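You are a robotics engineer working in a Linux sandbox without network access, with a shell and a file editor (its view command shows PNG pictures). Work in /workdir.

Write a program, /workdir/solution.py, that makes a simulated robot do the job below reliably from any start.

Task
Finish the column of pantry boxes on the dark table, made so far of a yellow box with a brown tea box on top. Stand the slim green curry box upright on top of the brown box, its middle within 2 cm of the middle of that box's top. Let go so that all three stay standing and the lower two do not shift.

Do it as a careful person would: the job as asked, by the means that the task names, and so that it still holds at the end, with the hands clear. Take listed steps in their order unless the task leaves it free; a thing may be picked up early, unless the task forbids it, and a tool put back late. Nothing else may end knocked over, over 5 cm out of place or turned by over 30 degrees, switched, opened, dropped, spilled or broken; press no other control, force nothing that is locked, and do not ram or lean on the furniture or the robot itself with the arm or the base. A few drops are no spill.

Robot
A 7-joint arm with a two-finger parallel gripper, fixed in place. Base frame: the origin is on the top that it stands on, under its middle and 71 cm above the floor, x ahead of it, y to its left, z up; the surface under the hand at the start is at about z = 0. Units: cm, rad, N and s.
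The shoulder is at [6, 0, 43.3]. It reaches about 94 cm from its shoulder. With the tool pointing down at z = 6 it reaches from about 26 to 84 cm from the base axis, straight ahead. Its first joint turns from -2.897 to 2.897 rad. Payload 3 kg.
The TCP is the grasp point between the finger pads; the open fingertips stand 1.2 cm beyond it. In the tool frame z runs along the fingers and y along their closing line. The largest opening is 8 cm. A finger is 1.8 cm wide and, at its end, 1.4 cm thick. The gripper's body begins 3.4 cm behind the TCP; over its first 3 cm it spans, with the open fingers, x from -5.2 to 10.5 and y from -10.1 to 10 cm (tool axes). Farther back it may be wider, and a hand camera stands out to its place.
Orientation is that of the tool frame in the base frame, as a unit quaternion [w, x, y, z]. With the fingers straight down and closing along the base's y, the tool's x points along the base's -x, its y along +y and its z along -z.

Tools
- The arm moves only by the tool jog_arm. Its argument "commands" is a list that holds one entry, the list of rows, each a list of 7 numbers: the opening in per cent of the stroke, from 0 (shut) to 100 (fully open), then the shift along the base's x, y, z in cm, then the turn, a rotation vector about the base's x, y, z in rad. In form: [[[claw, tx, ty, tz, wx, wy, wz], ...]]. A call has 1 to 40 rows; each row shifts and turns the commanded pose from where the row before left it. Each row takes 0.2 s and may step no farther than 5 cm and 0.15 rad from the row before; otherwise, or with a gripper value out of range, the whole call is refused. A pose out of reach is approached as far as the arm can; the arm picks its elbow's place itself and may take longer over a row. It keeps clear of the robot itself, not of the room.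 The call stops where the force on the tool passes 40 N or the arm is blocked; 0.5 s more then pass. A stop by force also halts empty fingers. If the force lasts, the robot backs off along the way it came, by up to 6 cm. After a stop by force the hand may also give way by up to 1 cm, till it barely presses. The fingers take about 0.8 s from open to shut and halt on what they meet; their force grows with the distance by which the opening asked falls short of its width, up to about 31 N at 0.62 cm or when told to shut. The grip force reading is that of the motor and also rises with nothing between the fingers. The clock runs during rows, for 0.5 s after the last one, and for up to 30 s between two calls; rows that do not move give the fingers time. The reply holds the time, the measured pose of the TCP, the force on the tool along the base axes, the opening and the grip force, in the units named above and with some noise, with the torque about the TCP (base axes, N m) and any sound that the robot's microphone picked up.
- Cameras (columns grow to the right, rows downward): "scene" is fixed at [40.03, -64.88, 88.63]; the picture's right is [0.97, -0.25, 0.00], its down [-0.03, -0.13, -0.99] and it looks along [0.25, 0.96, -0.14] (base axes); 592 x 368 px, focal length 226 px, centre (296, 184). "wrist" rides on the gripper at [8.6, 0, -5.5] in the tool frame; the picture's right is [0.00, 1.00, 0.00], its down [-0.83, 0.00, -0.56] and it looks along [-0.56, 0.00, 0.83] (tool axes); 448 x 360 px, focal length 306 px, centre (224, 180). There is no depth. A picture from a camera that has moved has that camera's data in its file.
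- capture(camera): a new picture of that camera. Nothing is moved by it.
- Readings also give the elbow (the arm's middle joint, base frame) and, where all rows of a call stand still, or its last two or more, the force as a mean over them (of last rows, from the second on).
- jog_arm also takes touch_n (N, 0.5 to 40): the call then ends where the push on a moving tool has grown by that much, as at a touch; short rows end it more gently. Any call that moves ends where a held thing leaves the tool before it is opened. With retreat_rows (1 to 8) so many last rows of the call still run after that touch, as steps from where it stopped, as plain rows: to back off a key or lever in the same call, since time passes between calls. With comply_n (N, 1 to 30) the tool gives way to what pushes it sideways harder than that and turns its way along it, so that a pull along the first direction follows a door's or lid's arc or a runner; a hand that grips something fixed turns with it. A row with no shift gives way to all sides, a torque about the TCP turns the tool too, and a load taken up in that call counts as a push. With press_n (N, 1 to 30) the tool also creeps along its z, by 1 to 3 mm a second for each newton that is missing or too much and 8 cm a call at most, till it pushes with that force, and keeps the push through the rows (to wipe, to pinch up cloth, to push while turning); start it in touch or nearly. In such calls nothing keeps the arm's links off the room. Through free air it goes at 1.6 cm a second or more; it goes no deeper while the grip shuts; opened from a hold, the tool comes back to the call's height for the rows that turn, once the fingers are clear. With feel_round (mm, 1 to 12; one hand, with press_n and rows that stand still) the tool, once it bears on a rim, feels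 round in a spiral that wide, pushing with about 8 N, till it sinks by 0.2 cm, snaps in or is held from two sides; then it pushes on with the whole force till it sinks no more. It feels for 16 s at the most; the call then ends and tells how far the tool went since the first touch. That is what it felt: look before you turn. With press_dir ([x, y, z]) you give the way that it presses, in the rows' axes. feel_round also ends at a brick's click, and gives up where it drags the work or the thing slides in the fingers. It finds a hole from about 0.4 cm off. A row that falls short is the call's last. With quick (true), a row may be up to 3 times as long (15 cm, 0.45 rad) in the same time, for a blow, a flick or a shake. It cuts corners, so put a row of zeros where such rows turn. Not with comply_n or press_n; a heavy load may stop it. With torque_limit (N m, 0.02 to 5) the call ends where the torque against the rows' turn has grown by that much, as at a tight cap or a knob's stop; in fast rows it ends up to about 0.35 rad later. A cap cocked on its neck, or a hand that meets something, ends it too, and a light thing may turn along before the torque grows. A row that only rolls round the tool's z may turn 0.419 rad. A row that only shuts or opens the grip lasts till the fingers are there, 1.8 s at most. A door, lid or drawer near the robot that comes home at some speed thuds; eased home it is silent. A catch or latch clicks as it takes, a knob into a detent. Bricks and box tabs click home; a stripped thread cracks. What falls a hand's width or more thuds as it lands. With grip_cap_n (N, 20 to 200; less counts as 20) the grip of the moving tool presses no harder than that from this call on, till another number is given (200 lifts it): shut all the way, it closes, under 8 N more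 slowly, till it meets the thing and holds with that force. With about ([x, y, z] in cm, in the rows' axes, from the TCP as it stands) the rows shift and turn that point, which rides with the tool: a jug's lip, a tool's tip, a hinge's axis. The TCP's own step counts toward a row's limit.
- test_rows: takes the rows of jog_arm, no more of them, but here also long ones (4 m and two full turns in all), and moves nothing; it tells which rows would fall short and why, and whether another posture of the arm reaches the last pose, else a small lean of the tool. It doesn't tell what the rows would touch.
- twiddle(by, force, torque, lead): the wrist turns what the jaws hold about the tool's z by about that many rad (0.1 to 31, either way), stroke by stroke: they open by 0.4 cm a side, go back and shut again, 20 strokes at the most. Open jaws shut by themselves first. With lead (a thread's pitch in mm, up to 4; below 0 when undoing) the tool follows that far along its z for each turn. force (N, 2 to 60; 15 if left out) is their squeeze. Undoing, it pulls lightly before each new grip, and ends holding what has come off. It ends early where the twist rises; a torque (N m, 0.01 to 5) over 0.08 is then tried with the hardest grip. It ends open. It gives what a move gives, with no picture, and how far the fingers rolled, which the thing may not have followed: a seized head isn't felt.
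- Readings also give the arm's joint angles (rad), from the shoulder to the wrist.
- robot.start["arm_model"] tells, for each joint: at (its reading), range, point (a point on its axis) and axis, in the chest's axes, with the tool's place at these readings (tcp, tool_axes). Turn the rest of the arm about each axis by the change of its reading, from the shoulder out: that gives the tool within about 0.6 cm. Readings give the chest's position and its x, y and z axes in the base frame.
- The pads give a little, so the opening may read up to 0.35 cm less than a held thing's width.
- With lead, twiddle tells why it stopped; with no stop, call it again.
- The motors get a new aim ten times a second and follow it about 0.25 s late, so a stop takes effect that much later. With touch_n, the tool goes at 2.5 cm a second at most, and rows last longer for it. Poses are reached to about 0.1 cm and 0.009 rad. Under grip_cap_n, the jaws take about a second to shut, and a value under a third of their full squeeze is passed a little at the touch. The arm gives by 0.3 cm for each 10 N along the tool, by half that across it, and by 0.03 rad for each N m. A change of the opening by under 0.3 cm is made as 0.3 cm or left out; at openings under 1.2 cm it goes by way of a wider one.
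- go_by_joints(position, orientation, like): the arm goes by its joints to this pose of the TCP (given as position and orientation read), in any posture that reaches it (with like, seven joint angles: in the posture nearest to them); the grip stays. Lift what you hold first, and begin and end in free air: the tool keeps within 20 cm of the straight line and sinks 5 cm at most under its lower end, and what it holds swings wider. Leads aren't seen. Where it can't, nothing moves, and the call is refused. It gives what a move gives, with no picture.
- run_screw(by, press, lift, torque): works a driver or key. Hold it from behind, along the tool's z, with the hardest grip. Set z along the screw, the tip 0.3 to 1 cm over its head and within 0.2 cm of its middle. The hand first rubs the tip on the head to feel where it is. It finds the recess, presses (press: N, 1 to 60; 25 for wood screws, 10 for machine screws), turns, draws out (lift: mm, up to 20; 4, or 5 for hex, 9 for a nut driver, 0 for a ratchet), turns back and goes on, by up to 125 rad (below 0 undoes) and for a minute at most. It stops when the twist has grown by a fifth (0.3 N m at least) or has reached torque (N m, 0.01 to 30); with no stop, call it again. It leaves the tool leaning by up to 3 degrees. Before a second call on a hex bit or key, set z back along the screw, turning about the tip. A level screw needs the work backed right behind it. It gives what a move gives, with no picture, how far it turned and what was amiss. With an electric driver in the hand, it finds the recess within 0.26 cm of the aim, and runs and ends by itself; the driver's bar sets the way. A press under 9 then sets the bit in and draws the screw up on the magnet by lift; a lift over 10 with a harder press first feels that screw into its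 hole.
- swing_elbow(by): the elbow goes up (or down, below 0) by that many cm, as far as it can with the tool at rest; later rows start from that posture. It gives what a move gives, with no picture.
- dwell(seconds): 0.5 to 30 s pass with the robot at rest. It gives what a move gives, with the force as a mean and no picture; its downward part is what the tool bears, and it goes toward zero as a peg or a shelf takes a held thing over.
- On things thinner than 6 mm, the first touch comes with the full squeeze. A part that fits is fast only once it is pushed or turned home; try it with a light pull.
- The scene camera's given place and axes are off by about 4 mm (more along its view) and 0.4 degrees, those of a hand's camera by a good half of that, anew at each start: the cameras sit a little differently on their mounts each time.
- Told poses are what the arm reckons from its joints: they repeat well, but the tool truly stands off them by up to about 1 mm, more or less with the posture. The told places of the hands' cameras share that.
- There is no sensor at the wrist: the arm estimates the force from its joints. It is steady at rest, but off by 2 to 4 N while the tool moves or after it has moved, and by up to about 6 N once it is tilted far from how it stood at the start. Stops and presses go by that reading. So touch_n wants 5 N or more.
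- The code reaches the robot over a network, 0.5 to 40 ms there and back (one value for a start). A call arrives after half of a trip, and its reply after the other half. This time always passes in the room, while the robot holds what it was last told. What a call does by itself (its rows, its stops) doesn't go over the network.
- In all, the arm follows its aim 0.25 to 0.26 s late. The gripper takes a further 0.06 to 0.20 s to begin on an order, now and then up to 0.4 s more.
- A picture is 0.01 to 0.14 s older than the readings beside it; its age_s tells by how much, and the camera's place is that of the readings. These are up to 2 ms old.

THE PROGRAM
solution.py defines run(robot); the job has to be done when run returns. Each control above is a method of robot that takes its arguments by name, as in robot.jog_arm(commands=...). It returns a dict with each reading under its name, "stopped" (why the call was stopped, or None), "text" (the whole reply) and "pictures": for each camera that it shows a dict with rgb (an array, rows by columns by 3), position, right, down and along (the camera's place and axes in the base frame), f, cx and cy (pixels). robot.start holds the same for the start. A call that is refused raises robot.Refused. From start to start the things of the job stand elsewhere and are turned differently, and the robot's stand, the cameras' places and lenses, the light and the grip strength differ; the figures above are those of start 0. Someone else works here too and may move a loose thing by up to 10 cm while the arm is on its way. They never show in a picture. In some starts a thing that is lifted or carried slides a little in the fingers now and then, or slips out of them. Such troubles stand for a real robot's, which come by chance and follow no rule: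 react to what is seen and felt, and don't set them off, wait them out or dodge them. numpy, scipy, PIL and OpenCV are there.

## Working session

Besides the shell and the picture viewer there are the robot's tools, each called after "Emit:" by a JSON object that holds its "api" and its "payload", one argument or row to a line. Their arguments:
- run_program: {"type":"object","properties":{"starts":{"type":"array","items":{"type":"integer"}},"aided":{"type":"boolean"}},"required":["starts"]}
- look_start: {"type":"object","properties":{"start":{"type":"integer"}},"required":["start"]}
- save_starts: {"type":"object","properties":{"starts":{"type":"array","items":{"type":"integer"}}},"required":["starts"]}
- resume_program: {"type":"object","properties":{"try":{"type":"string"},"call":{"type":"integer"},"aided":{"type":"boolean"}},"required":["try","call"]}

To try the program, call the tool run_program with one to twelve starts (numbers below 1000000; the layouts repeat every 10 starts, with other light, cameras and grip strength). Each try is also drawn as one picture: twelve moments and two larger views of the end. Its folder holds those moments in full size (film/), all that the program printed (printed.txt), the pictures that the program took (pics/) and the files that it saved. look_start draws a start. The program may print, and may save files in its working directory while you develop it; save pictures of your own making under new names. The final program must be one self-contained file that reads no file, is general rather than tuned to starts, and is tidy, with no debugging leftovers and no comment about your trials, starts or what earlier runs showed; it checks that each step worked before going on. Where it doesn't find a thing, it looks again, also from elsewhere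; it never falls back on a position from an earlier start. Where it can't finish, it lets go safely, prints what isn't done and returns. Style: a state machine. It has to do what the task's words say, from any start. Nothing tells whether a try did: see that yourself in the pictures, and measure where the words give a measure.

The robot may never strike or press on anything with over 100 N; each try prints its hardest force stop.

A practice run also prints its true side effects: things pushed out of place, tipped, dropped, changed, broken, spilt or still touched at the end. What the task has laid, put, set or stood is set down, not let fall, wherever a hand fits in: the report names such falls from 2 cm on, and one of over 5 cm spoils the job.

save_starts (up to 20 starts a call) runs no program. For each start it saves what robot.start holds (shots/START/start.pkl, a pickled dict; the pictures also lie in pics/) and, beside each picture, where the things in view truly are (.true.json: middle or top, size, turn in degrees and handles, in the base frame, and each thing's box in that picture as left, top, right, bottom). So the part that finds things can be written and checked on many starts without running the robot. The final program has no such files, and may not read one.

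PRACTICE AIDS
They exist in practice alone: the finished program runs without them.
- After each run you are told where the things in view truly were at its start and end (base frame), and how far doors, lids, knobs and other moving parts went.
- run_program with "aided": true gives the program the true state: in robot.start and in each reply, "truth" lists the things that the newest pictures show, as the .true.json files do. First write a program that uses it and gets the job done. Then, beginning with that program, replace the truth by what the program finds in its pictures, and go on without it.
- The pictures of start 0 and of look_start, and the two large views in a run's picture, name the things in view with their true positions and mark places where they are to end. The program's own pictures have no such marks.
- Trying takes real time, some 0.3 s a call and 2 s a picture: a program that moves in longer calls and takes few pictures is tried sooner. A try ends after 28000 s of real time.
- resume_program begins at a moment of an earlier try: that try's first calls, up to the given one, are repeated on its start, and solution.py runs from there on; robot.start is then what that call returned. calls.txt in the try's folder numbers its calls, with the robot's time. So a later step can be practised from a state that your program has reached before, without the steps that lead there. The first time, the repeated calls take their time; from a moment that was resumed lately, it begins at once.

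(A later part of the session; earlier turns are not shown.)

```bash
cd /workdir && cat src/a_base.py
```

```text
"""Stand the green curry box upright on the brown tea box that tops the column.

The three boxes are found by fitting models of them to the camera pictures. A state machine
(class Job) picks the curry box up, sets it down by touch and checks the outcome of each step.
Lengths are in cm and angles in rad; poses are in the base frame unless said otherwise.
"""
import functools
import itertools
from collections import Counter, namedtuple

import cv2
import numpy as np
from scipy.spatial.transform import Rotation

X, Y, Z = np.eye(3)

# Width, thickness and height of the boxes, and the levels they stand on.
CURRY = np.array([8.0, 2.8, 16.0])
TEA = np.array([7.5, 6.0, 12.0])
BARLEY = np.array([11.0, 6.0, 15.0])
TABLE = 0.0
COLUMN_TOP = TABLE + BARLEY[2] + TEA[2]
DISHES = 6.0    # height allowed for small things on the table

DOWN = np.diag([-1.0, 1.0, -1.0])
STROKE = 8.0
CAMERA_AT = np.array([8.6, 0.0, -5.5])
CAMERA_LEAN = np.radians(34.0)
CAMERA_ALONG = np.array([-np.sin(CAMERA_LEAN), 0.0, np.cos(CAMERA_LEAN)])


class Trouble(Exception):
    """The job cannot be finished."""


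class Dropped(Exception):
    """The curry box is no longer between the fingers."""


# ---------------------------------------------------------------- geometry

def turn(vector):
    return Rotation.from_rotvec(vector).as_matrix()


def turn_between(a, b):
    return Rotation.from_matrix(b @ a.T).as_rotvec()


def unit(v):
    return v / max(np.linalg.norm(v), 1e-9)


def level(v):
    return v * (1, 1, 0)


class Pose:
    """A position p and a rotation matrix R."""

    def __init__(self, p=(0, 0, 0), R=np.eye(3)):
        self.p, self.R = np.array(p, float), np.array(R, float)

    def __matmul__(self, other):
        return Pose(self.p + self.R @ other.p, self.R @ other.R)

    def inverse(self):
        return Pose(-self.R.T @ self.p, self.R.T)

    def shifted(self, by):
        return Pose(self.p + by, self.R)

    def backed(self, by):
        return self.shifted(-by * self.R[:, 2])

    def raised_to(self, z):
        return self.shifted(max(0, z - self.p[2]) * Z)

    def turned(self, spin, about):
        return Pose(about + turn(spin) @ (self.p - about), turn(spin) @ self.R)

    def toward(self, other, share):
        return Pose(self.p + share * (other.p - self.p), turn(share * turn_between(self.R, other.R)) @ self.R)

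    def to_base(self, points):
        return points @ self.R.T + self.p

    def to_local(self, points):
        return (points - self.p) @ self.R


def sweep(*poses):
    """Poses at close intervals along the straight ways from each pose to the next."""
    steps = [poses[0]]
    for a, b in zip(poses, poses[1:]):
        n = int(1 + np.linalg.norm(b.p - a.p) / 2 + np.linalg.norm(turn_between(a.R, b.R)) / 0.15)
        steps += [a.toward(b, k / n) for k in range(1, n + 1)]
    return steps


class Box:
    def __init__(self, pose, size):
        self.pose, self.half = pose, np.array(size, float) / 2

    @staticmethod
    def spanning(low, high):
        return Box(Pose(np.add(low, high) / 2), np.subtract(high, low))

    def carried_by(self, frame):
        return Box(frame @ self.pose, 2 * self.half)

    def corners(self):
        return self.pose.to_base(np.array(list(itertools.product((-1, 1), repeat=3))) * self.half)

    def skin(self, step=1.0):
        axes = [np.linspace(-h, h, int(np.ceil(2 * h / step)) + 1) for h in self.half]
        grid = np.stack(np.meshgrid(*axes), -1).reshape(-1, 3)
        return self.pose.to_base(grid[np.isclose(np.abs(grid), self.half).any(1)])

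    def distance(self, points):
        out = np.abs(self.pose.R.T @ points.T - (self.pose.p @ self.pose.R)[:, None]) - self.half[:, None]
        return np.sqrt(np.square(np.maximum(out, 0)).sum(0)) + np.minimum(out.max(0), 0)


def clearance(points, poses, obstacles):
    """Least distance from the obstacles of points that ride with the tool through these poses."""
    return min((box.carried_by(pose.inverse()).distance(points).min() for pose in poses for box in obstacles), default=np.inf)


def apart(a, b):
    """How far the corners of the curry box lie apart in two poses."""
    return np.linalg.norm(Box(a, CURRY).corners() - Box(b, CURRY).corners(), axis=1).max()


def lowest(curry):
    return Box(curry, CURRY).corners()[:, 2].min()


def resting_axes(curry):
    """Axes on the curry box, z through its uppermost face and x along that face; and its size along them."""
    up = np.argmax(np.abs(curry.R[2]))
    across, along = sorted((k for k in range(3) if k != up), key=lambda k: CURRY[k])
    x, z = np.eye(3)[along], np.eye(3)[up] * np.sign(curry.R[2, up])
    return Pose(R=np.c_[x, np.cross(z, x), z]), CURRY[[along, across, up]]


def at_rest(curry):
    """The nearest pose in which the curry box has a face on the table."""
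    axes, size = resting_axes(curry)
    x = curry.R @ axes.R[:, 0]
    return Pose(level(curry.p) + Z * (TABLE + size[2] / 2), turn(Z * np.arctan2(x[1], x[0])) @ axes.R.T)


def layer(height):
    """Everything up to that height over the table."""
    return Box.spanning((-300, -300, -100), (300, 300, TABLE + height))


# ---------------------------------------------------------------- the arm

# Points on the outside of the gripper's body, its camera and the last link, in the tool frame.
HAND = np.vstack([Box.spanning(*span).skin(1.3) for span in (
    ((-2.0, -10.3, -6.0), (2.0, 10.3, -3.4)),
    ((-2.6, -10.4, -13.0), (2.6, 10.4, -6.0)),
    ((-3.2, -6.0, -13.0), (3.2, 6.0, -7.0)),
    ((-5.3, -2.0, -9.2), (-2.0, 2.0, -4.8)),
    ((2.0, -0.8, -10.5), (8.0, 0.8, -7.2)),
    ((7.6, -1.6, -9.2), (11.4, 1.6, -5.3)),
    ((-3.5, -9.2, -16.3), (3.5, 0.0, -11.5)))]
    + [[4.4 * np.cos(a), 4.4 * np.sin(a), z] for a in np.arange(0, 6.28, 0.3) for z in np.arange(-11.3, -28, -2)])

# Points on a finger pad, as seen along the closing line.
PAD = Box.spanning((-0.9, 0, -1.0), (0.9, 0, 1.2)).skin(0.2)

# Balls round the elbow and forearm: how far back from the wrist, how far out along its hinge, and radius.
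FOREARM = np.array([(38, 0, 9.0), (30, 0, 6.5), (23, 0, 6.2), (17, 4.5, 5.0), (12, 7, 4.5), (6, 8.5, 4.5),
                    (0, 8, 5.2), (0, 4, 5.2), (0, -0.5, 5.2)])

# The robot's own mast, and postures that lead the forearm out from behind it.
MAST = Box.spanning((-19.5, 14, 0), (-13, 21, 110))
ROUND_THE_MAST = np.array([[0.51, -1.38, 1.14, 2.33, 0.83, 1.47, 1.76],
                           [1.40, -0.86, 0.74, 1.86, 0.48, 2.02, 1.74],
                           [1.97, -1.10, 0.37, 1.57, 0.55, 1.91, 1.61],
                           [1.22, -0.56, -0.06, 0.85, 0.55, 1.68, 1.43],
                           [0.90, -0.10, 0.20, 1.80, 0.03, 1.45, 1.10]])


def fingers(gap):
    return [Box(Pose((0, side * (gap + thick) / 2, z)), (wide, thick, long))
            for side in (-1, 1) for wide, thick, z, long in ((1.8, 1.4, 0.1, 2.2), (2.1, 2.6, -2.3, 2.6))]


@functools.cache
def finger_points(gap):
    return np.vstack([part.skin() for part in fingers(gap)])


def pointing(heading, lean=0.0):
    """Fingers down, leant about their closing line with the camera going up, then turned about the vertical."""
    return turn(heading * Z) @ turn(lean * Y) @ DOWN


def lookout(target, distance, heading, slant):
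    """The tool pose from which the wrist camera looks at the target, slanted that much from straight down."""
    R = pointing(heading, CAMERA_LEAN - slant)
    return Pose(target - R @ (CAMERA_AT + distance * CAMERA_ALONG), R)


class Arm:
    def __init__(self, robot):
        self.robot, self.reading = robot, robot.start
        self.claw, self.aim = 100.0, self.pose
        self.margin = 1.5   # room that plans leave round the forearm
        self.failed = []    # tool poses of grasps that did not come off
        model, chest = robot.start["arm_model"], np.array(robot.start["chest position"])
        self.zero, self.limits = np.array(model["at"]), np.array(model["range"])
        self.points = np.array(model["point"]) + chest
        self.axes = np.array([unit(np.array(axis)) for axis in model["axis"]])
        self.tool = Pose(model["tcp"] + chest, Rotation.from_matrix(np.transpose(model["tool_axes"])).as_matrix())

    @property
    def pose(self):
        w, x, y, z = self.reading["orientation"]
        return Pose(self.reading["position"], Rotation.from_quat([x, y, z, w]).as_matrix())

    @property
    def joints(self):
        return np.array(self.reading["joint angles"])

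    @property
    def gap(self):
        return self.reading["finger_gap"]

    def distrust(self, tool):
        """A cost for each grasp like this one that has failed."""
        return 2.0 * sum(np.linalg.norm(tool.p - other.p) < 1.5 and np.linalg.norm(turn_between(tool.R, other.R)) < 0.2
                         for other in self.failed)

    def forward(self, joints):
        """The tool pose, and a point and an axis for each joint."""
        p, R, points, axes = np.zeros(3), np.eye(3), [], []
        for point, axis, spin in zip(self.points, self.axes, turn(self.axes * (joints - self.zero)[:, None])):
            points.append(p + R @ point)
            axes.append(R @ axis)
            p, R = p + R @ (point - spin @ point), R @ spin
        return Pose(p, R) @ self.tool, np.array(points), np.array(axes)

    def posture(self, pose, seed, spare=0.15):
        """Joint angles near the seed that reach the pose with that much of their ranges to spare, or None."""
        low, high = self.limits[:, 0] + spare, self.limits[:, 1] - spare
        low[3] = 0.45 + spare
        joints = np.clip(seed, low, high)
        for _ in range(50):
            tool, points, axes = self.forward(joints)
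            error = np.r_[(pose.p - tool.p) / 30, turn_between(tool.R, pose.R)]
            if np.linalg.norm(error) < 3e-3:
                return joints
            J = np.vstack([np.cross(axes, tool.p - points).T / 30, axes.T])
            room = np.clip(np.minimum(joints - low, high - joints) / 0.5, 0.05, 1) * (1, 1, 0.3, 1, 1, 1, 1)
            step = room * (J.T @ np.linalg.solve((J * room) @ J.T + 1e-3 * np.eye(6), error))
            joints = np.clip(joints + step * min(1, 0.3 / np.abs(step).max()), low, high)
        return None

    def postures(self, poses, obstacles):
        """Chains of elbow-up postures through the poses, with the forearm clear of the obstacles."""
        if any(np.linalg.norm(pose.backed(21).p - self.points[0]) > 79 for pose in poses):
            return
        azimuth = np.arctan2(poses[0].p[1], poses[0].p[0])
        roll = azimuth - np.arctan2(poses[0].R[1, 1], poses[0].R[0, 1]) + np.pi / 2
        rolls = sorted(roll + 2 * np.pi * np.arange(-1, 2), key=lambda a: abs(a - self.limits[6].mean()))[:2]
        for swivel, wrist in itertools.product((0.0, -0.9, 0.9), rolls):
            chain = [np.array([azimuth - 0.8 * swivel, 0.4, swivel, 1.7, 0.0, 1.2, wrist])]
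            for pose in poses:
                joints = self.posture(pose, chain[-1])
                if joints is None or self.forearm_room(joints, obstacles) < self.margin:
                    break
                # Where the wrist is nearly straight, a small move of the tool spins the forearm round.
                if abs(joints[5]) < 0.3 or len(chain) > 1 and (joints[5] * chain[-1][5] < 0 or abs(joints[4] - chain[-1][4]) > 1):
                    break
                chain.append(joints)
            else:
                yield chain[1:]

    def keeps_clear(self, poses, obstacles):
        """Whether the forearm can be expected to stay off the obstacles from the present posture on."""
        joints = self.joints
        for pose in sweep(self.pose, *poses):
            joints = self.posture(pose, joints, 0.03)
            if joints is None or self.forearm_room(joints, obstacles) < 0.6:
                self.margin += 1.0
                return False
        return True

    def forearm_room(self, joints, obstacles):
        tool, points, axes = self.forward(joints)
        balls = np.vstack([points[5] - FOREARM[:, :1] * axes[4] + FOREARM[:, 1:2] * axes[5],
                           (points[5] + tool.backed(21).p) / 2])
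        radii = np.r_[FOREARM[:, 2], 5.2]
        return min((box.distance(balls) - radii).min() for box in [MAST, layer(DISHES), *obstacles])

    def swing_is_clear(self, start, end, load, obstacles):
        """Whether the forearm and the points on the tool stay off the obstacles from one posture to another."""
        way = np.linspace(start, end, int(3 + (np.abs(end - start) * (35, 35, 25, 25, 12, 12, 5)).max()))
        return all(clearance(load, [self.forward(joints)[0]], obstacles) > 2.0
                   and self.forearm_room(joints, obstacles) > 1.0 for joints in way)

    def rows(self, here, poses, step):
        rows = []
        for pose in poses:
            shift, spin = pose.p - here.p, turn_between(here.R, pose.R)
            n = int(np.ceil(max(0.5, np.linalg.norm(shift) / step, np.linalg.norm(spin) / min(0.14, step / 25))))
            rows += [[self.claw, *(shift / n).tolist(), *(spin / n).tolist()]] * n
            here = pose
        return rows

    def jog(self, rows, **options):
        """True if all rows ran."""
        for first in range(0, len(rows), 40):
            self.reading = self.robot.jog_arm(commands=[rows[first:first + 40]], **options)
            if self.reading["stopped"] or "out of reach" in self.reading["text"]:
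                return False
        return True

    def move(self, *poses, step=3.0, pressing=False, **options):
        """Go straight through the poses, step cm to a row, and come to rest. True if nothing stopped it.

        A tool that is pressing on something falls short of its aim, so its way is reckoned from that aim.
        """
        arrived = self.jog(self.rows(self.aim if pressing else self.pose, poses + poses[-1:], step), **options)
        self.aim = poses[-1] if arrived else self.pose
        return arrived

    def grip(self, gap):
        self.claw = float(np.clip(100 * gap / STROKE, 0, 100))
        self.jog([[self.claw, 0, 0, 0, 0, 0, 0]] * 2)

    def swing_to(self, joints):
        """Go by the joints, in stages short enough for the way to be known."""
        start = self.joints
        n = int(np.ceil((np.abs(joints - start) / (0.5, 0.5, 0.5, 0.5, 0.5, 0.5, 1.2)).max()))
        for k in range(1, n + 1):
            like = start + (joints - start) * k / n
            tool = self.forward(like)[0]
            x, y, z, w = Rotation.from_matrix(tool.R).as_quat().tolist()
            try:
                self.reading = self.robot.go_by_joints(position=tool.p.tolist(), orientation=[w, x, y, z],
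                                                       like=like.tolist())
            except self.robot.Refused:
                return False
            if self.reading["stopped"]:
                return False
        return True
```

```bash
cd /workdir && cat src/b_vision.py
```

```text
# ---------------------------------------------------------------- pictures and box models

def ramp(x, zero, one):
    return np.clip((x - zero) / (one - zero), 0, 1)


def bilinear(table, layer, u, v):
    u, v = np.clip(u, 0, table.shape[2] - 1.001), np.clip(v, 0, table.shape[1] - 1.001)
    i, j = v.astype(int), u.astype(int)
    a, b, flat, row = v - i, u - j, table.ravel(), table.shape[2]
    k = (layer * table.shape[1] + i) * row + j
    return (1 - a) * ((1 - b) * flat[k] + b * flat[k + 1]) + a * ((1 - b) * flat[k + row] + b * flat[k + row + 1])


class Carton:
    """What a box looks like: six faces of one colour, with pale patches printed on them.

    A patch is (axis of its face, side, its span along the next axis, its span along the one after),
    in halves of the box's size. Its glossy faces may mirror the colour of a neighbour.
    """

    def __init__(self, size, colour, mirrored, prints):
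        self.size, self.colour, self.mirrored = size, colour, mirrored
        faces = [(axis, side, (-1, 1), (-1, 1)) for axis in range(3) for side in (-1, 1)]
        self.quads = np.array([self.quad(*patch) for patch in faces + prints])
        self.printed = np.arange(len(self.quads)) >= len(faces)
        # For each side of a patch, the face beyond it; -1 where it runs within a face.
        middles = (self.quads + np.roll(self.quads, -1, 1)) / size
        self.beyond = np.array([[next((k for k, (axis, side, *_) in enumerate(faces)
                                       if axis != patch[0] and np.isclose(middle[axis], side)), -1) for middle in sides]
                                for patch, sides in zip(faces + prints, middles)])

    def quad(self, axis, side, first, second):
        corners = np.zeros((4, 3))
        corners[:, axis] = side
        corners[:, (axis + 1) % 3] = np.array(first)[[0, 1, 1, 0]]
        corners[:, (axis + 2) % 3] = np.array(second)[[0, 0, 1, 1]]
        return corners[::-side] * self.size / 2


BANDS_AND_LABELS = [(0, -1, (-1, 1), (0.85, 1)), (0, 1, (-1, 1), (0.85, 1)), (2, 1, (0.85, 1), (-1, 1)),
                    (1, -1, (-0.25, 0.88), (-0.87, 0.87)), (1, -1, (-0.85, -0.4), (-0.5, 0.5))]
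CURRY_BOX = Carton(CURRY, "green", None,
                   BANDS_AND_LABELS + [(1, 1, (-0.06, 0.41), (-0.72, 0.72)), (1, 1, (-0.68, -0.25), (-0.93, 0.93))])
TEA_BOX = Carton(TEA, "brown", "yellow", BANDS_AND_LABELS + [(1, 1, (-0.08, 1), (-1, 1))])
BARLEY_BOX = Carton(BARLEY, "yellow", "brown", [])


class View:
    """One picture: its camera, how green, brown, yellow or pale each pixel is, its edges and the bare table."""

    def __init__(self, picture, hand=()):
        self.pose = Pose(picture["position"], np.transpose([picture[k] for k in ("right", "down", "along")]))
        self.f, self.centre = picture["f"], np.array([picture["cx"], picture["cy"]])
        rgb = cv2.GaussianBlur(np.float32(picture["rgb"]) / 255, (0, 0), 0.7)
        hue, sat, val = cv2.split(cv2.cvtColor(rgb, cv2.COLOR_RGB2HSV))
        lit = ramp(val, 0.04, 0.08)
        self.colour = {"green": ramp(hue, 58, 70) * ramp(hue, 125, 108) * ramp(sat, 0.16, 0.34) * lit,
                       "brown": ramp(hue, 6, 12) * ramp(hue, 37, 32) * ramp(sat, 0.38, 0.52) * lit,
                       "yellow": ramp(hue, 34, 39) * ramp(hue, 62, 55) * ramp(sat, 0.36, 0.48) * lit}
        self.pale = ramp(val, 0.25, 0.45) * ramp(sat, 0.52, 0.4)
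        self.hand = self.cover(hand)
        gx, gy = (cv2.Sobel(np.log(rgb + 0.1), cv2.CV_32F, *order) / 8 for order in ((1, 0), (0, 1)))
        self.edges = np.pad([(gx * gx).mean(2), (gx * gy).mean(2), (gy * gy).mean(2)], ((0, 0), (1, 1), (1, 1)))
        dark_and_plain = (val < 0.45) & (sat * val < 0.12) & ((gx * gx + gy * gy).mean(2) < 0.06 ** 2)
        self.bare = (cv2.erode(np.uint8(dark_and_plain), np.ones((3, 3))) > 0) & ~self.hand

    def project(self, points):
        local = self.pose.to_local(points)
        return self.centre + self.f * local[..., :2] / np.maximum(local[..., 2:], 0.5)

    def cover(self, boxes):
        """The pixels that these boxes may hide."""
        mask = np.zeros(self.pale.shape, np.uint8)
        for box in boxes:
            points = box.skin(2.0)
            points = points[self.pose.to_local(points)[:, 2] > 1]
            if len(points) > 2:
                cv2.fillConvexPoly(mask, cv2.convexHull(self.project(points).astype(np.int32)), 1)
        return cv2.dilate(mask, np.ones((7, 7))) > 0

    def shows_near(self, colour, points):
        """Which of the points have some of that colour within a few cm of them in the picture."""
        sums, (u, v) = cv2.integral(self.colour[colour])[None], self.project(points).T
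        r = 4 * self.f / np.maximum(self.pose.to_local(points)[:, 2], 5)
        return sum(a * b * bilinear(sums, 0, u + a * r, v + b * r) for a in (-1, 1) for b in (-1, 1)) > 0.15 * r * r


class Clutter:
    """Tells where other things may be: wherever no view looks through to the bare table or to these boxes."""

    def __init__(self, views, boxes=()):
        self.views = [(view, np.pad(view.bare | view.cover(boxes), 1)) for view in views]

    def hides(self, points):
        hidden = np.ones(len(points), bool)
        for view, free in self.views:
            u, v = np.clip(view.project(points) + 1, 0, np.array(free.shape[::-1]) - 1).astype(int).T
            hidden &= ~free[v, u]
        return hidden

    def risk(self, points):
        """A measure of how likely the points are to meet something; low ones count most."""
        height = points[:, 2] - TABLE
        return self.hides(points) @ (np.exp(-height / 2.5) + 0.03 * ramp(height, 32, 20))


class Match:
    """Scores poses of one carton in one view, by the colours inside its faces and the edges around them."""

    def __init__(self, view, carton, occluders=()):
        self.view, self.carton = view, carton
        colour, pale = view.colour[carton.colour], view.pale
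        plain = colour + (1 - colour) * (np.maximum(0.8 * pale, view.colour.get(carton.mirrored, 0)) - 1)
        printed = (1 - colour) * (0.8 * pale - 0.4) - 0.8 * colour
        clear = ~(view.cover(occluders) | view.hand) | (colour > 0.5)
        layers = np.array([plain, printed - plain, np.ones_like(plain)]) * clear
        self.sums = np.array([cv2.integral(layer, sdepth=cv2.CV_64F) for layer in layers])

    def outlines(self, p, R):
        """The patches that face the camera: pose index, whether printed, corners and sides in pixels,
        and how surely each side shows as an edge."""
        quads = self.view.project(np.einsum("hij,qcj->hqci", R, self.carton.quads, optimize=True) + p[:, None, None])
        sides = np.roll(quads, -1, 2) - quads
        facing = (quads[..., 0] * sides[..., 1] - quads[..., 1] * sides[..., 0]).sum(2) > 0
        which, patch = np.nonzero(facing)
        printed, beyond = self.carton.printed[patch], self.carton.beyond[patch]
        weights = np.where(printed[:, None], 0.7 * (beyond < 0), np.where(facing[which[:, None], beyond], 0.25, 1))
        return which, printed, quads[which, patch], sides[which, patch], weights

    def inside(self, layer, corners, sides, steps):
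        """Sum of a layer within each outline, from its summed-area table."""
        t = np.linspace(0, 1, steps + 1)
        u, v = corners[..., :1] + sides[..., :1] * (t[1:] + t[:-1]) / 2, corners[..., 1:] + sides[..., 1:] * t
        layer = np.reshape(layer, (-1, 1, 1)).astype(int)
        return (bilinear(self.sums, layer, u, v[..., 1:]) - bilinear(self.sums, layer, u, v[..., :-1])).sum((1, 2))

    def along(self, corners, sides, steps, contrast=0.04):
        """How many pixels of each side lie on an edge of about that contrast or more, which runs its way."""
        t = (np.arange(steps) + 0.5) / steps
        du, dv = sides[..., :1], sides[..., 1:]
        xx, xy, yy = (bilinear(self.view.edges, k, corners[..., :1] + du * t + 0.5, corners[..., 1:] + dv * t + 0.5)
                      for k in range(3))
        length = np.hypot(du, dv) + 1e-6
        across = np.sqrt(np.maximum(xx * dv * dv - 2 * xy * du * dv + yy * du * du, 0)) / length
        return (across / (across + contrast) * length).mean(2)

    def score(self, p, R, edge_weight=0):
        steps = 12 if edge_weight else 5
        which, printed, corners, sides, weights = self.outlines(p, R)
        total = self.inside(printed, corners, sides, steps)
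        if edge_weight:
            total += edge_weight * (weights * self.along(corners, sides, steps)).sum(1)
        return np.bincount(which, total, len(p))

    def sharpness(self, p, R):
        """How exactly the outlines lie on edges; unlike the score, it gains nothing by nearness to the camera."""
        which, _, corners, sides, weights = self.outlines(p, R)
        total = np.bincount(which, (weights * self.along(corners, sides, 16, 0.3)).sum(1), len(p))
        return total * self.view.pose.to_local(p)[:, 2]

    def support(self, pose):
        """How well colours and edges bear the pose out (1 at best), and the share of the box that is in view."""
        _, printed, corners, sides, weights = self.outlines(pose.p[None], pose.R[None])
        seen = self.inside(2, corners, sides, 12)
        area = (corners[..., 0] * sides[..., 1] - corners[..., 1] * sides[..., 0]).sum(1) / 2
        colours = self.inside(printed, corners, sides, 12).sum() / max(seen @ np.where(printed, -0.6, 1), 1)
        edges = (weights * self.along(corners, sides, 24)).sum() / max((weights * np.linalg.norm(sides, axis=2)).sum(), 1)
        return colours, edges, seen[~printed].sum() / max(area[~printed].sum(), 1)


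# ---------------------------------------------------------------- finding the boxes

Sighting = namedtuple("Sighting", "pose colours edges in_view")

PLACES = np.array([(x, y) for x in range(-100, 101, 2) for y in range(-100, 101, 2) if 20 < np.hypot(x, y) < 105], float)
HALF_TURNS = [np.diag(signs) for signs in ((1, 1, 1), (-1, -1, 1), (1, -1, -1), (-1, 1, -1))]
UPRIGHT, ON_EDGE, FLAT = np.eye(3), turn(Y * np.pi / 2), turn(X * np.pi / 2)


def climb(score, start, spread, rounds=6, count=120):
    """Maximise a score by sampling ever more closely around the best tries."""
    random = np.random.default_rng(0)
    best, mean, cov = np.array(start, float), np.array(start, float), np.diag(np.square(spread))
    for _ in range(rounds):
        tries = np.vstack([best, random.multivariate_normal(mean, cov, count)])
        elite = tries[np.argsort(-score(tries))[:count // 8]]
        cov = 0.25 * cov + 0.75 * (elite - mean).T @ (elite - mean) / len(elite)
        best, mean = elite[0], elite.mean(0)
    return best


def score_of(score, pose, edge_weight=0):
    return score(pose.p[None], pose.R[None], edge_weight)[0]


def slide_to_fit(score, pose, spread, edge_weight=0, count=120):
    """The best pose that a shift on the level and a turn about the vertical make of this one."""
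    def poses(x):
        return pose.p + level(x), turn(x[:, 2:] * Z) @ pose.R
    p, R = poses(climb(lambda x: score(*poses(x), edge_weight), np.zeros(3), spread * np.array([1, 1, 0.2]), 6, count)[None])
    return Pose(p[0], R[0])


def scan(score, view, colour, z, rest, flips, places=PLACES):
    """Rough poses of a box that rests that way with its middle at height z, one for each way round."""
    places = np.c_[places, np.full(len(places), z)]
    places = places[view.shows_near(colour, places)]
    if not len(places):
        return []
    turns = turn(np.outer(np.arange(6) * np.pi / 6, Z)) @ rest
    p, R = np.repeat(places, len(turns), 0), np.tile(turns, (len(places), 1, 1))
    best = [np.argmax(score(p, R @ flip)) for flip in flips]
    return [slide_to_fit(score, Pose(p[k], R[k] @ flip), 1.0) for k, flip in zip(best, flips)]


def column_of(tea):
    """The tea box at that pose and the barley box under it."""
    return [Box(tea, TEA), Box(tea.shifted(-Z * (TEA[2] + BARLEY[2]) / 2), BARLEY)]


def find_column(view, known=None, occluders=(), places=PLACES):
    """The best sighting of a brown box on a yellow one, or None. Its pose is the brown box's."""
    tea, barley = Match(view, TEA_BOX, occluders), Match(view, BARLEY_BOX, occluders)

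    def score(p, R, edge_weight=0):
        upper, lower = tea.score(p, R, edge_weight), barley.score(p - Z * (TEA[2] + BARLEY[2]) / 2, R, edge_weight)
        return upper + lower + 2 * np.minimum(np.minimum(upper, lower), 0)

    poses = scan(score, view, "brown", COLUMN_TOP - TEA[2] / 2, UPRIGHT, HALF_TURNS[:2], places) + [known] * bool(known)
    if not poses:
        return None
    pose = max((slide_to_fit(score, pose, 0.5, 12, 200) for pose in poses), key=lambda pose: score_of(score, pose, 12))
    pose = max((slide_to_fit(tea.score, Pose(pose.p, pose.R @ flip), 0.4, 8) for flip in HALF_TURNS[:2]),
               key=lambda pose: score_of(tea.score, pose, 1))
    return Sighting(pose, *tea.support(pose))


def follow_curry(view, tea, known):
    """A sighting of the curry box at or near the pose in which it was last seen."""
    match = Match(view, CURRY_BOX, column_of(tea) if tea else ())
    pose = slide_to_fit(match.score, slide_to_fit(match.score, known, 0.7), 0.3, 4)
    return Sighting(pose, *match.support(pose))


def find_curry(view, tea=None, known=None):
    """The best sighting of the curry box, standing or lying on the table or on the column, or None."""
    sighting = known and follow_curry(view, tea, known)
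    if sighting and sighting.colours > 0.7 and apart(sighting.pose, known) < 1:
        return sighting
    match = Match(view, CURRY_BOX, column_of(tea) if tea else ())
    poses = []
    for rest, flips in ((UPRIGHT, HALF_TURNS[:2]), (ON_EDGE, HALF_TURNS), (FLAT, HALF_TURNS)):
        rise = np.abs(rest[2]) @ CURRY / 2
        poses += scan(match.score, view, "green", TABLE + rise, rest, flips)
        if tea:
            on_top = tea.p[:2] + np.array(list(itertools.product((-2, 0, 2), repeat=2)))
            poses += [pose for pose in scan(match.score, view, "green", COLUMN_TOP + rise, rest, flips, on_top)
                      if np.linalg.norm(level(pose.p - tea.p)) < 5]
    if not poses:
        return None
    pose = slide_to_fit(match.score, max(poses, key=lambda pose: score_of(match.score, pose)), 0.3, 4)
    return Sighting(pose, *match.support(pose))


def find_fallen(views, tea, rough, before):
    """The pose of the fallen curry box from several views. It may lie aslant, unless the table there was bare before.

    Besides its place and turn, the fit allows for a shift that is common to all the pictures.
    """
    matches = [Match(view, CURRY_BOX, column_of(tea)) for view in views]

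    def fit(measure, pose, spread, tilt):
        def poses(x):
            R = turn(x[:, 2:5]) @ pose.R
            return np.c_[pose.p[:2] + x[:, :2], TABLE + np.abs(R[:, 2]) @ CURRY / 2], R

        def score(x):
            p, R = poses(x)
            return sum(measure(match, p + x[:, 5:] @ match.view.pose.R.T, R) for match in matches)

        x = climb(score, np.zeros(8), (spread, spread, tilt, tilt, spread / 8, 0.2, 0.2, 0.3), 12, 240)[None]
        p, R = poses(x)
        return score(x)[0], Pose(p[0], R[0])

    _, pose = max((fit(Match.score, Pose(rough.p, rough.R @ flip), 1.5, 0.2) for flip in HALF_TURNS), key=lambda found: found[0])
    level_score, level_pose = fit(Match.sharpness, at_rest(pose), 0.3, 0.0)
    footprint = Box(level_pose, CURRY - 1).skin(0.5) * (1, 1, 0) + TABLE * Z
    if before.hides(footprint).mean() < 0.06 and apart(pose, level_pose) < 3:
        return level_pose
    score, pose = max((fit(Match.sharpness, pose.toward(level_pose, share), 0.2, 0.05) for share in (0, 0.5, 1)), key=lambda found: found[0])
    return pose if score > 1.05 * level_score and pose.p[2] > level_pose.p[2] + 0.55 else level_pose


def find_held(view, tool, hold):
    """A sighting of the curry box, in the tool frame, after it may have slid or swung between the pads."""
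    match = Match(view, CURRY_BOX)

    def poses(x):
        swing = turn(x[:, 3:] * Y)
        return tool.to_base(x[:, :3] + swing @ hold.p), tool.R @ swing @ hold.R

    def fit(swing):
        x = climb(lambda x: match.score(*poses(x)), np.zeros(4), (1.0, 0.3, 1.2, swing), 8, 300)
        x = climb(lambda x: match.score(*poses(x), 4), x, (0.2, 0.1, 0.3, swing / 6), 8, 200)
        p, R = poses(x[None])
        pose = Pose(p[0], R[0])
        return Sighting(tool.inverse() @ pose, *match.support(pose)), score_of(match.score, pose, 4)

    (slid, slid_score), (swung, swung_score) = fit(0.0), fit(0.25)
    return swung if swung_score > slid_score + 0.012 * abs(slid_score) else slid
```

```bash
cd /workdir && sed -n 1,330p src/c_job.py
```

```text
# ---------------------------------------------------------------- grasps and routes

# tip: where the box fills the whole stroke, the fingertip corner that goes in first (tool frame).
Grasp = namedtuple("Grasp", "on_box opening width tip", defaults=[None])
# start: the posture from which the grasp is approached; rise, end: how high a fallen box is lifted, and the
# posture in which it then hangs over its goal.
Plan = namedtuple("Plan", "grasp goal start rise end", defaults=[None, None])

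CARRY_GAP = 4.5
HOVER = 5.5
TRAVEL_Z = 36.0
AIM = 1.2
ENTRY = 1.6     # how deep the fingertips go beside a box that lies flat
ROLL = 0.08     # how much the hand is rolled while the first of them goes in


def is_upright(pose):
    return pose.R[2, 2] > 0.999


def upright_at(foot, R):
    """The curry box standing on that spot, facing the way R does."""
    return Pose(foot + Z * CURRY[2] / 2, turn(Z * np.arctan2(R[1, 0], R[0, 0])))


def top_of(tea):
    return tea.p + Z * TEA[2] / 2


def way_in(tool):
    """From free air to a grasp: high over it, just short of it, and there."""
    near = tool.backed(HOVER)
    return [near.shifted(4 * Z).raised_to(TRAVEL_Z), near, tool]


def away_from(tea, pose):
    away = level(pose.p - tea.p)
    return away / max(np.linalg.norm(away), 5.0)


def upright_grasps(curry, tea):
    """Ways to take the standing box by its broad faces, each with a cost: central, deep and clear ones cost least."""
    column = column_of(tea)
    for heading, lean, along, depth in itertools.product((0, np.pi), np.radians([0, -15, 15, -30, 30, 45, 60, 70, 80]),
                                                         (0, -1, 1, -2, 2, -2.8, 2.8), (2.8, 2.3, 1.8, 1.3)):
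        on_box = Pose(R=turn(Z * heading)) @ Pose((along, 0, CURRY[2] / 2 - depth), pointing(0, lean))
        if lean * along < 0 or clearance(HAND, [on_box], [Box(Pose(), CURRY)]) < 0.55:
            continue
        tool = curry @ on_box
        approach = [tool, tool.backed(HOVER / 2), tool.backed(HOVER), tool.backed(HOVER).shifted(6 * Z)]
        lifted = [tool.shifted(rise * (Z + 0.15 * away_from(tea, curry))) for rise in (4, 9)]
        hand_room = clearance(HAND, approach + lifted, column)
        # The box tops mirror the lamps unless the camera looks back along the base's x.
        glare = max(0, (tool.R @ CAMERA_ALONG)[0] + 0.3)
        for opening in (8.0, 6.0, 4.6):
            room = min(hand_room, clearance(finger_points(opening), approach, column))
            cost = (2.5 * max(0, 2.0 - room) + 8 * max(0, 1.2 - room) + 2.5 * abs(lean) + 0.7 * abs(along)
                    - 1.2 * depth - 0.4 * opening + glare)
            if room > 0.4:
                yield cost, Grasp(on_box, opening, CURRY[1])


def edging_axes(curry, grasp):
    """The way up from the flat box, and the way across it from the leading fingertip."""
    return curry.R @ resting_axes(curry)[0].R[:, 2], -np.sign(grasp.tip[1]) * curry.R @ grasp.on_box.R[:, 1]


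def edging(curry, grasp, outside, depth, roll):
    """The tool pose with the leading fingertip that far outside the flat box and below its top, the other raised."""
    tool, (up, inward) = curry @ grasp.on_box, edging_axes(curry, grasp)
    rolled = tool.turned(roll * np.cross(inward, up), tool.to_base(grasp.tip))
    return rolled.shifted((ENTRY - depth) * up - outside * inward)


def shoved(curry, grasp, by):
    """Where the flat box goes when the leading fingertip pushes it that far: off its middle, it turns too."""
    tip, (up, inward) = (curry @ grasp.on_box).to_base(grasp.tip), edging_axes(curry, grasp)
    lever = np.cross(tip - curry.p, inward) @ up
    return curry.turned(by * lever / (lever ** 2 + (CURRY[0] ** 2 + CURRY[2] ** 2) / 4) * up, tip).shifted(by * inward)


def way_down(curry, grasp):
    """From free air to a grasp of the fallen box, by way of the outermost poses of edging in."""
    high, near, tool = way_in(curry @ grasp.on_box)
    if grasp.tip is None:
        return [high, near, tool]
    return [high, near, edging(curry, grasp, 0.8, 0.6, ROLL), shoved(curry, grasp, 1.0) @ grasp.on_box]


def fallen_grasps(curry, tea, clutter):
    """Ways to take the fallen box from above, each with a cost for how tight it is."""
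    axes, (length, width, height) = resting_axes(curry)
    column, own = column_of(tea), [Box(Pose(), CURRY)]
    for heading, lean, along in itertools.product((0, np.pi), np.radians([-45, -30, -15, 0, 15, 30, 45, 60]),
                                                  np.array([-1, -0.5, 0, 0.5, 1]) * (length / 2 - 1.2)):
        R = turn(Z * heading) @ pointing(0, lean)
        if width < STROKE - 1:
            grasps = [Grasp(axes @ Pose((along, 0, height / 2 - depth), R), opening, width)
                      for depth in (2.8, 1.8) for opening in (8.0, 5.5)]
        else:
            corner = np.array([-0.9 * np.sign(lean), 0, 1.2])
            on_box = axes @ Pose((along, 0, height / 2 - ENTRY) - R @ corner, R)
            grasps = [Grasp(on_box, STROKE, width, corner + side * STROKE / 2 * Y) for side in (-1, 1) if lean]
        for grasp in grasps:
            tool = curry @ grasp.on_box
            low, hand = way_down(curry, grasp)[2:], np.vstack([HAND, finger_points(grasp.opening)])
            if clearance(HAND, [grasp.on_box], own) < 0.55 or clearance(hand, low, [layer(0)]) < 0.4:
                continue
            room = clearance(hand, sweep(*way_down(curry, grasp)), column)
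            cost = (2.5 * max(0, 2.0 - room) + 0.3 * max(clutter.risk(pose.to_base(hand)) for pose in low) + abs(lean)
                    - 0.2 * grasp.opening + 0.5 * (axes.inverse() @ grasp.on_box).p[2] - 0.25 * height)
            if grasp.tip is not None:
                squeezed = [clearance(Box(pose, CURRY).skin(), [Pose()], column) for pose in (curry, shoved(curry, grasp, 1.8))]
                cost += 15 * (squeezed[1] < min(0, squeezed[0])) + max(0, tool.to_base(grasp.tip)[2] - TABLE - height + ENTRY)
            if room > 0.7:
                yield cost, grasp


def carry_route(tool, hold, goal, tea):
    """Tool poses that take the held box up and over its goal, by the shortest way that is clear of the column."""
    above, load = (goal @ hold.inverse()).shifted(CARRY_GAP * Z), np.vstack([HAND, Box(hold, CURRY).skin(2.0)])
    start = tool.shifted(1.5 * away_from(tea, tool))
    for up, over in ((0.2, 0.5), (0.2, 0.3), (0.4, 0.3), (0.4, 0.1), (0.7, 0.1), (1.0, 0.0)):
        route = [start.shifted(up * (above.p[2] - tool.p[2]) * Z), start.toward(above, over).raised_to(above.p[2]), above]
        if clearance(load, sweep(*route), column_of(tea)) > 2.0:
            break
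    return route


def beside_column(above, origin, tea):
    """A tool pose level with the one above the column, from which the held box does not hide the column's top."""
    side = above.R[:, 1] * np.copysign(9.0, (origin.p - above.p) @ above.R[:, 1])
    for back in range(0, 12, 2):
        beside = above.shifted(side - back * unit(level(above.R[:, 0])))
        ray = beside.to_local(top_of(tea)) - CAMERA_AT
        if np.arctan2(-ray[0], ray[2]) < CAMERA_LEAN + 0.15:
            break
    return beside


# ---------------------------------------------------------------- planning

def plan_stacking(arm, curry, tea):
    """The best grasp of the standing box with which the arm can take it onto the column, or None."""
    for _, grasp in sorted(upright_grasps(curry, tea), key=lambda option: option[0] + arm.distrust(curry @ option[1].on_box)):
        tool, hold = curry @ grasp.on_box, grasp.on_box.inverse()
        for R in sorted((tea.R @ flip for flip in HALF_TURNS[:2]), key=lambda R: -R[:, 0] @ curry.R[:, 0]):
            goal = upright_at(top_of(tea), R)
            poses = way_in(tool) + carry_route(tool, hold, goal, tea) + [goal @ grasp.on_box]
            for chain in arm.postures(poses, column_of(tea)):
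                return Plan(grasp, goal, chain[0])
    return None


class Righting:
    """Plans how to stand the fallen box on the table, or how to lay it where that can be done."""

    RISES = (DISHES + 3, DISHES + 10, DISHES + 18, COLUMN_TOP + 8)

    def __init__(self, arm, tea, clutter):
        self.arm, self.tea, self.clutter, self.column = arm, tea, clutter, column_of(tea)
        self.spots, self.standable = self.free_spots(), {}

    def free_spots(self):
        """A few places with bare table all round, near the column but with room for the hand; with their costs."""
        disc = np.array([(r * np.cos(a), r * np.sin(a), 0) for r in (2, 5, 8, 11) for a in np.arange(0, 6.28, 0.3)])
        places = np.c_[PLACES, np.full(len(PLACES), TABLE)]
        places = places[np.abs(np.linalg.norm(level(places - self.tea.p), axis=1) - 23) < 7]
        costs = np.array([20 * self.clutter.hides(place + disc).mean() + 0.1 * abs(np.linalg.norm(place) - 62)
                          + 0.1 * np.linalg.norm(level(place - self.tea.p)) for place in places])
        spots = []
        for k in np.argsort(costs):
            if costs[k] < costs.min() + 3 and all(np.linalg.norm(places[k] - spot) > 5 for _, spot in spots):
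                spots.append((costs[k] - costs.min(), places[k]))
        return spots[:6]

    def goals(self, curry, grasp, standing):
        """Poses in which the box can be left, with their costs, cheapest first."""
        rest = at_rest(Pose(R=UPRIGHT if standing else curry.R if abs(curry.R[2, 2]) < 0.7 else ON_EDGE))
        hand, options = np.vstack([HAND, finger_points(grasp.opening)]), []
        for (cost, spot), yaw in itertools.product(self.spots, np.arange(12) * np.pi / 6):
            goal = Pose(level(spot), turn(yaw * Z)) @ rest
            tool = goal @ grasp.on_box
            if clearance(hand, [tool], [layer(0)]) > 0.4 and clearance(hand, way_in(tool), self.column) > 2.5:
                options.append((cost + 0.3 * self.clutter.risk(tool.to_base(hand))
                                + 0.5 * np.linalg.norm(turn_between(curry.R, goal.R)), goal))
        return sorted(options, key=lambda option: option[0])

    def swing(self, grasp, lifted, goal):
        """The lowest clear swing from one of the lifted postures to over the goal: its cost, rise and end."""
        tool, load = goal @ grasp.on_box, np.vstack([HAND, Box(grasp.on_box.inverse(), CURRY).skin(2.0)])
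        poses = [tool.shifted(rise * Z) for rise in self.RISES[::-1]] + way_in(tool)[::-1]
        for chain in itertools.islice(self.arm.postures(poses, self.column), 2):
            for rise, start, end in zip(self.RISES, lifted, chain[len(self.RISES) - 1::-1]):
                if self.arm.swing_is_clear(start, end, load, self.column + [layer(DISHES - 2)]):
                    yield 0.12 * rise + 0.4 * np.abs(end - start).max(), rise, end
                    break

    def can_stand_from(self, curry):
        key = tuple(np.round(np.r_[curry.p, curry.R[:, 2]], 1))
        if key not in self.standable:
            self.standable[key] = self.plan(curry, None) is not None
        return self.standable[key]

    def carrying_plans(self, curry, grasp, standing, bound):
        """Plans that lift the box and stand or lay it elsewhere, with their costs, till these pass the bound."""
        lifted = [(curry @ grasp.on_box).shifted(rise * Z) for rise in self.RISES]
        chain = next(self.arm.postures(way_down(curry, grasp) + lifted, self.column), None)
        for goal_cost, goal in self.goals(curry, grasp, standing) if chain else []:
            if goal_cost + 2.5 > bound:
                break
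            for swing_cost, rise, end in self.swing(grasp, chain[-len(lifted):], goal):
                if goal_cost + swing_cost < bound and (standing or self.can_stand_from(goal)):
                    bound = goal_cost + swing_cost
                    yield bound, Plan(grasp, goal, chain[0], rise, end)

    def plan(self, curry, lay_cost):
        """The cheapest plan, or None. Without a cost for laying the box down first, any good plan that stands it."""
        options = []
        for cost, grasp in fallen_grasps(curry, self.tea, self.clutter):
            height, pointing_up = grasp.on_box.p[2], grasp.on_box.R[2, 2]
            cost += self.arm.distrust(curry @ grasp.on_box)
            # Pads that span the whole width only come off a standing box near its top.
            if (pointing_up < 0.1 and height > 0) if grasp.tip is None else (pointing_up < 0 and height > 5):
                options.append((cost + 3 * (1 + pointing_up), grasp, True))
            if lay_cost:
                options.append((cost + lay_cost + 0.2 * abs(height), grasp, False))
        bound, best = np.inf if lay_cost else 6.0, None
        for grasp_cost, grasp, standing in sorted(options, key=lambda option: option[0]):
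            if grasp_cost > bound:
                break
            for cost, plan in self.carrying_plans(curry, grasp, standing, bound - grasp_cost):
                bound, best = grasp_cost + cost, plan
                if not lay_cost:
                    return best
        return best


# ---------------------------------------------------------------- the job

def is_curry(seen, colours=0.5):
    return seen is not None and seen.colours > colours and seen.in_view > 0.2


def is_column(seen):
    return seen is not None and seen.in_view > 0.2 and seen.colours > (0.15 if seen.edges > 0.7 else 0.4)


class Job:
    """The state machine: each state is a method that does one step, checks it and returns the next state."""

    MOST_VISITS = 20

    def __init__(self, robot):
        self.robot, self.arm = robot, Arm(robot)
        self.tea = self.curry = None    # where the two boxes were last seen
        self.views = []                 # the wrist camera's latest pictures
        self.clutter = None             # where other things may be, once the curry box has fallen
        self.plan = None                # how the curry box is taken, and where it goes
        self.hold = None                # its pose in the tool frame, while it is held
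        self.visits = Counter()

    def run(self):
        state = self.survey
        while state:
            self.visits[state.__name__] += 1
            try:
                if self.visits[state.__name__] > self.MOST_VISITS:
                    raise Trouble(f"the step '{state.__name__}' keeps failing")
                state = state()
            except Dropped:
                print("The curry box slipped out of the fingers.")
                state = self.back_off
            except (Trouble, self.robot.Refused) as trouble:
                print(f"Not done: the curry box is not standing on the column, because {trouble}.")
                state = self.let_go()

    # ---- states

    def survey(self):
        """Look over the table till the column and the curry box have both been seen well."""
        spots, self.curry = self.likely_spots(), None
        for attempt in range(16):
            if not spots:
                break
            if not self.look_at(spots.pop(0), 52, np.pi, 0.3, attempt // 2):
                continue
            view = self.view()
            column = find_column(view, self.tea)
            if is_column(column) and column.in_view > 0.8:
                self.tea = column.pose
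            curry = find_curry(view, column.pose if is_column(column) else self.tea)
            if is_curry(curry) and curry.in_view > 0.8:
                self.curry = curry.pose
            if self.tea and self.curry:
                return self.inspect if self.visits["back_off"] or not is_upright(self.curry) else self.approach
            if attempt < 6:
                spots = [seen.pose.p for seen, wanted in ((column, is_column(column) and not self.tea),
                                                          (curry, is_curry(curry) and not self.curry)) if wanted] + spots
        raise Trouble("the curry box cannot be found" if self.tea else "the column cannot be found")

    def inspect(self):
        """Look at a box that has fallen from more sides, to see how it lies and what is around it."""
        views = self.views[-1:]
        for variant in (1, 2):
            if self.look_at(self.curry.p, 46, np.pi, 0.3, variant):
                views.append(self.view())
        self.curry = find_fallen(views, self.tea, self.curry, Clutter(self.views))
        self.clutter = Clutter(views, [Box(self.curry, CURRY)])
        return self.approach

    def approach(self):
        """Choose a grasp and bring the open fingers round the box, looking again on the way."""
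        arm = self.arm
        if is_upright(self.curry):
            self.plan = plan_stacking(arm, self.curry, self.tea)
        else:
            self.plan = Righting(arm, self.tea, self.clutter).plan(self.curry, 7 + 3 * self.visits["turn_over"])
        if not self.plan:
            raise Trouble("the hand cannot get at it")
        grasp, column = self.plan.grasp, column_of(self.tea)
        self.travel(self.plan.start)
        arm.grip(grasp.opening)
        for stage in range(2):
            way = way_down(self.curry, grasp)[stage:]
            if not (arm.keeps_clear(way, column) and arm.move(way[0], step=2.0)):
                return self.withdraw("The arm does not get to the curry box this way.", stage)
            view = self.view()
```

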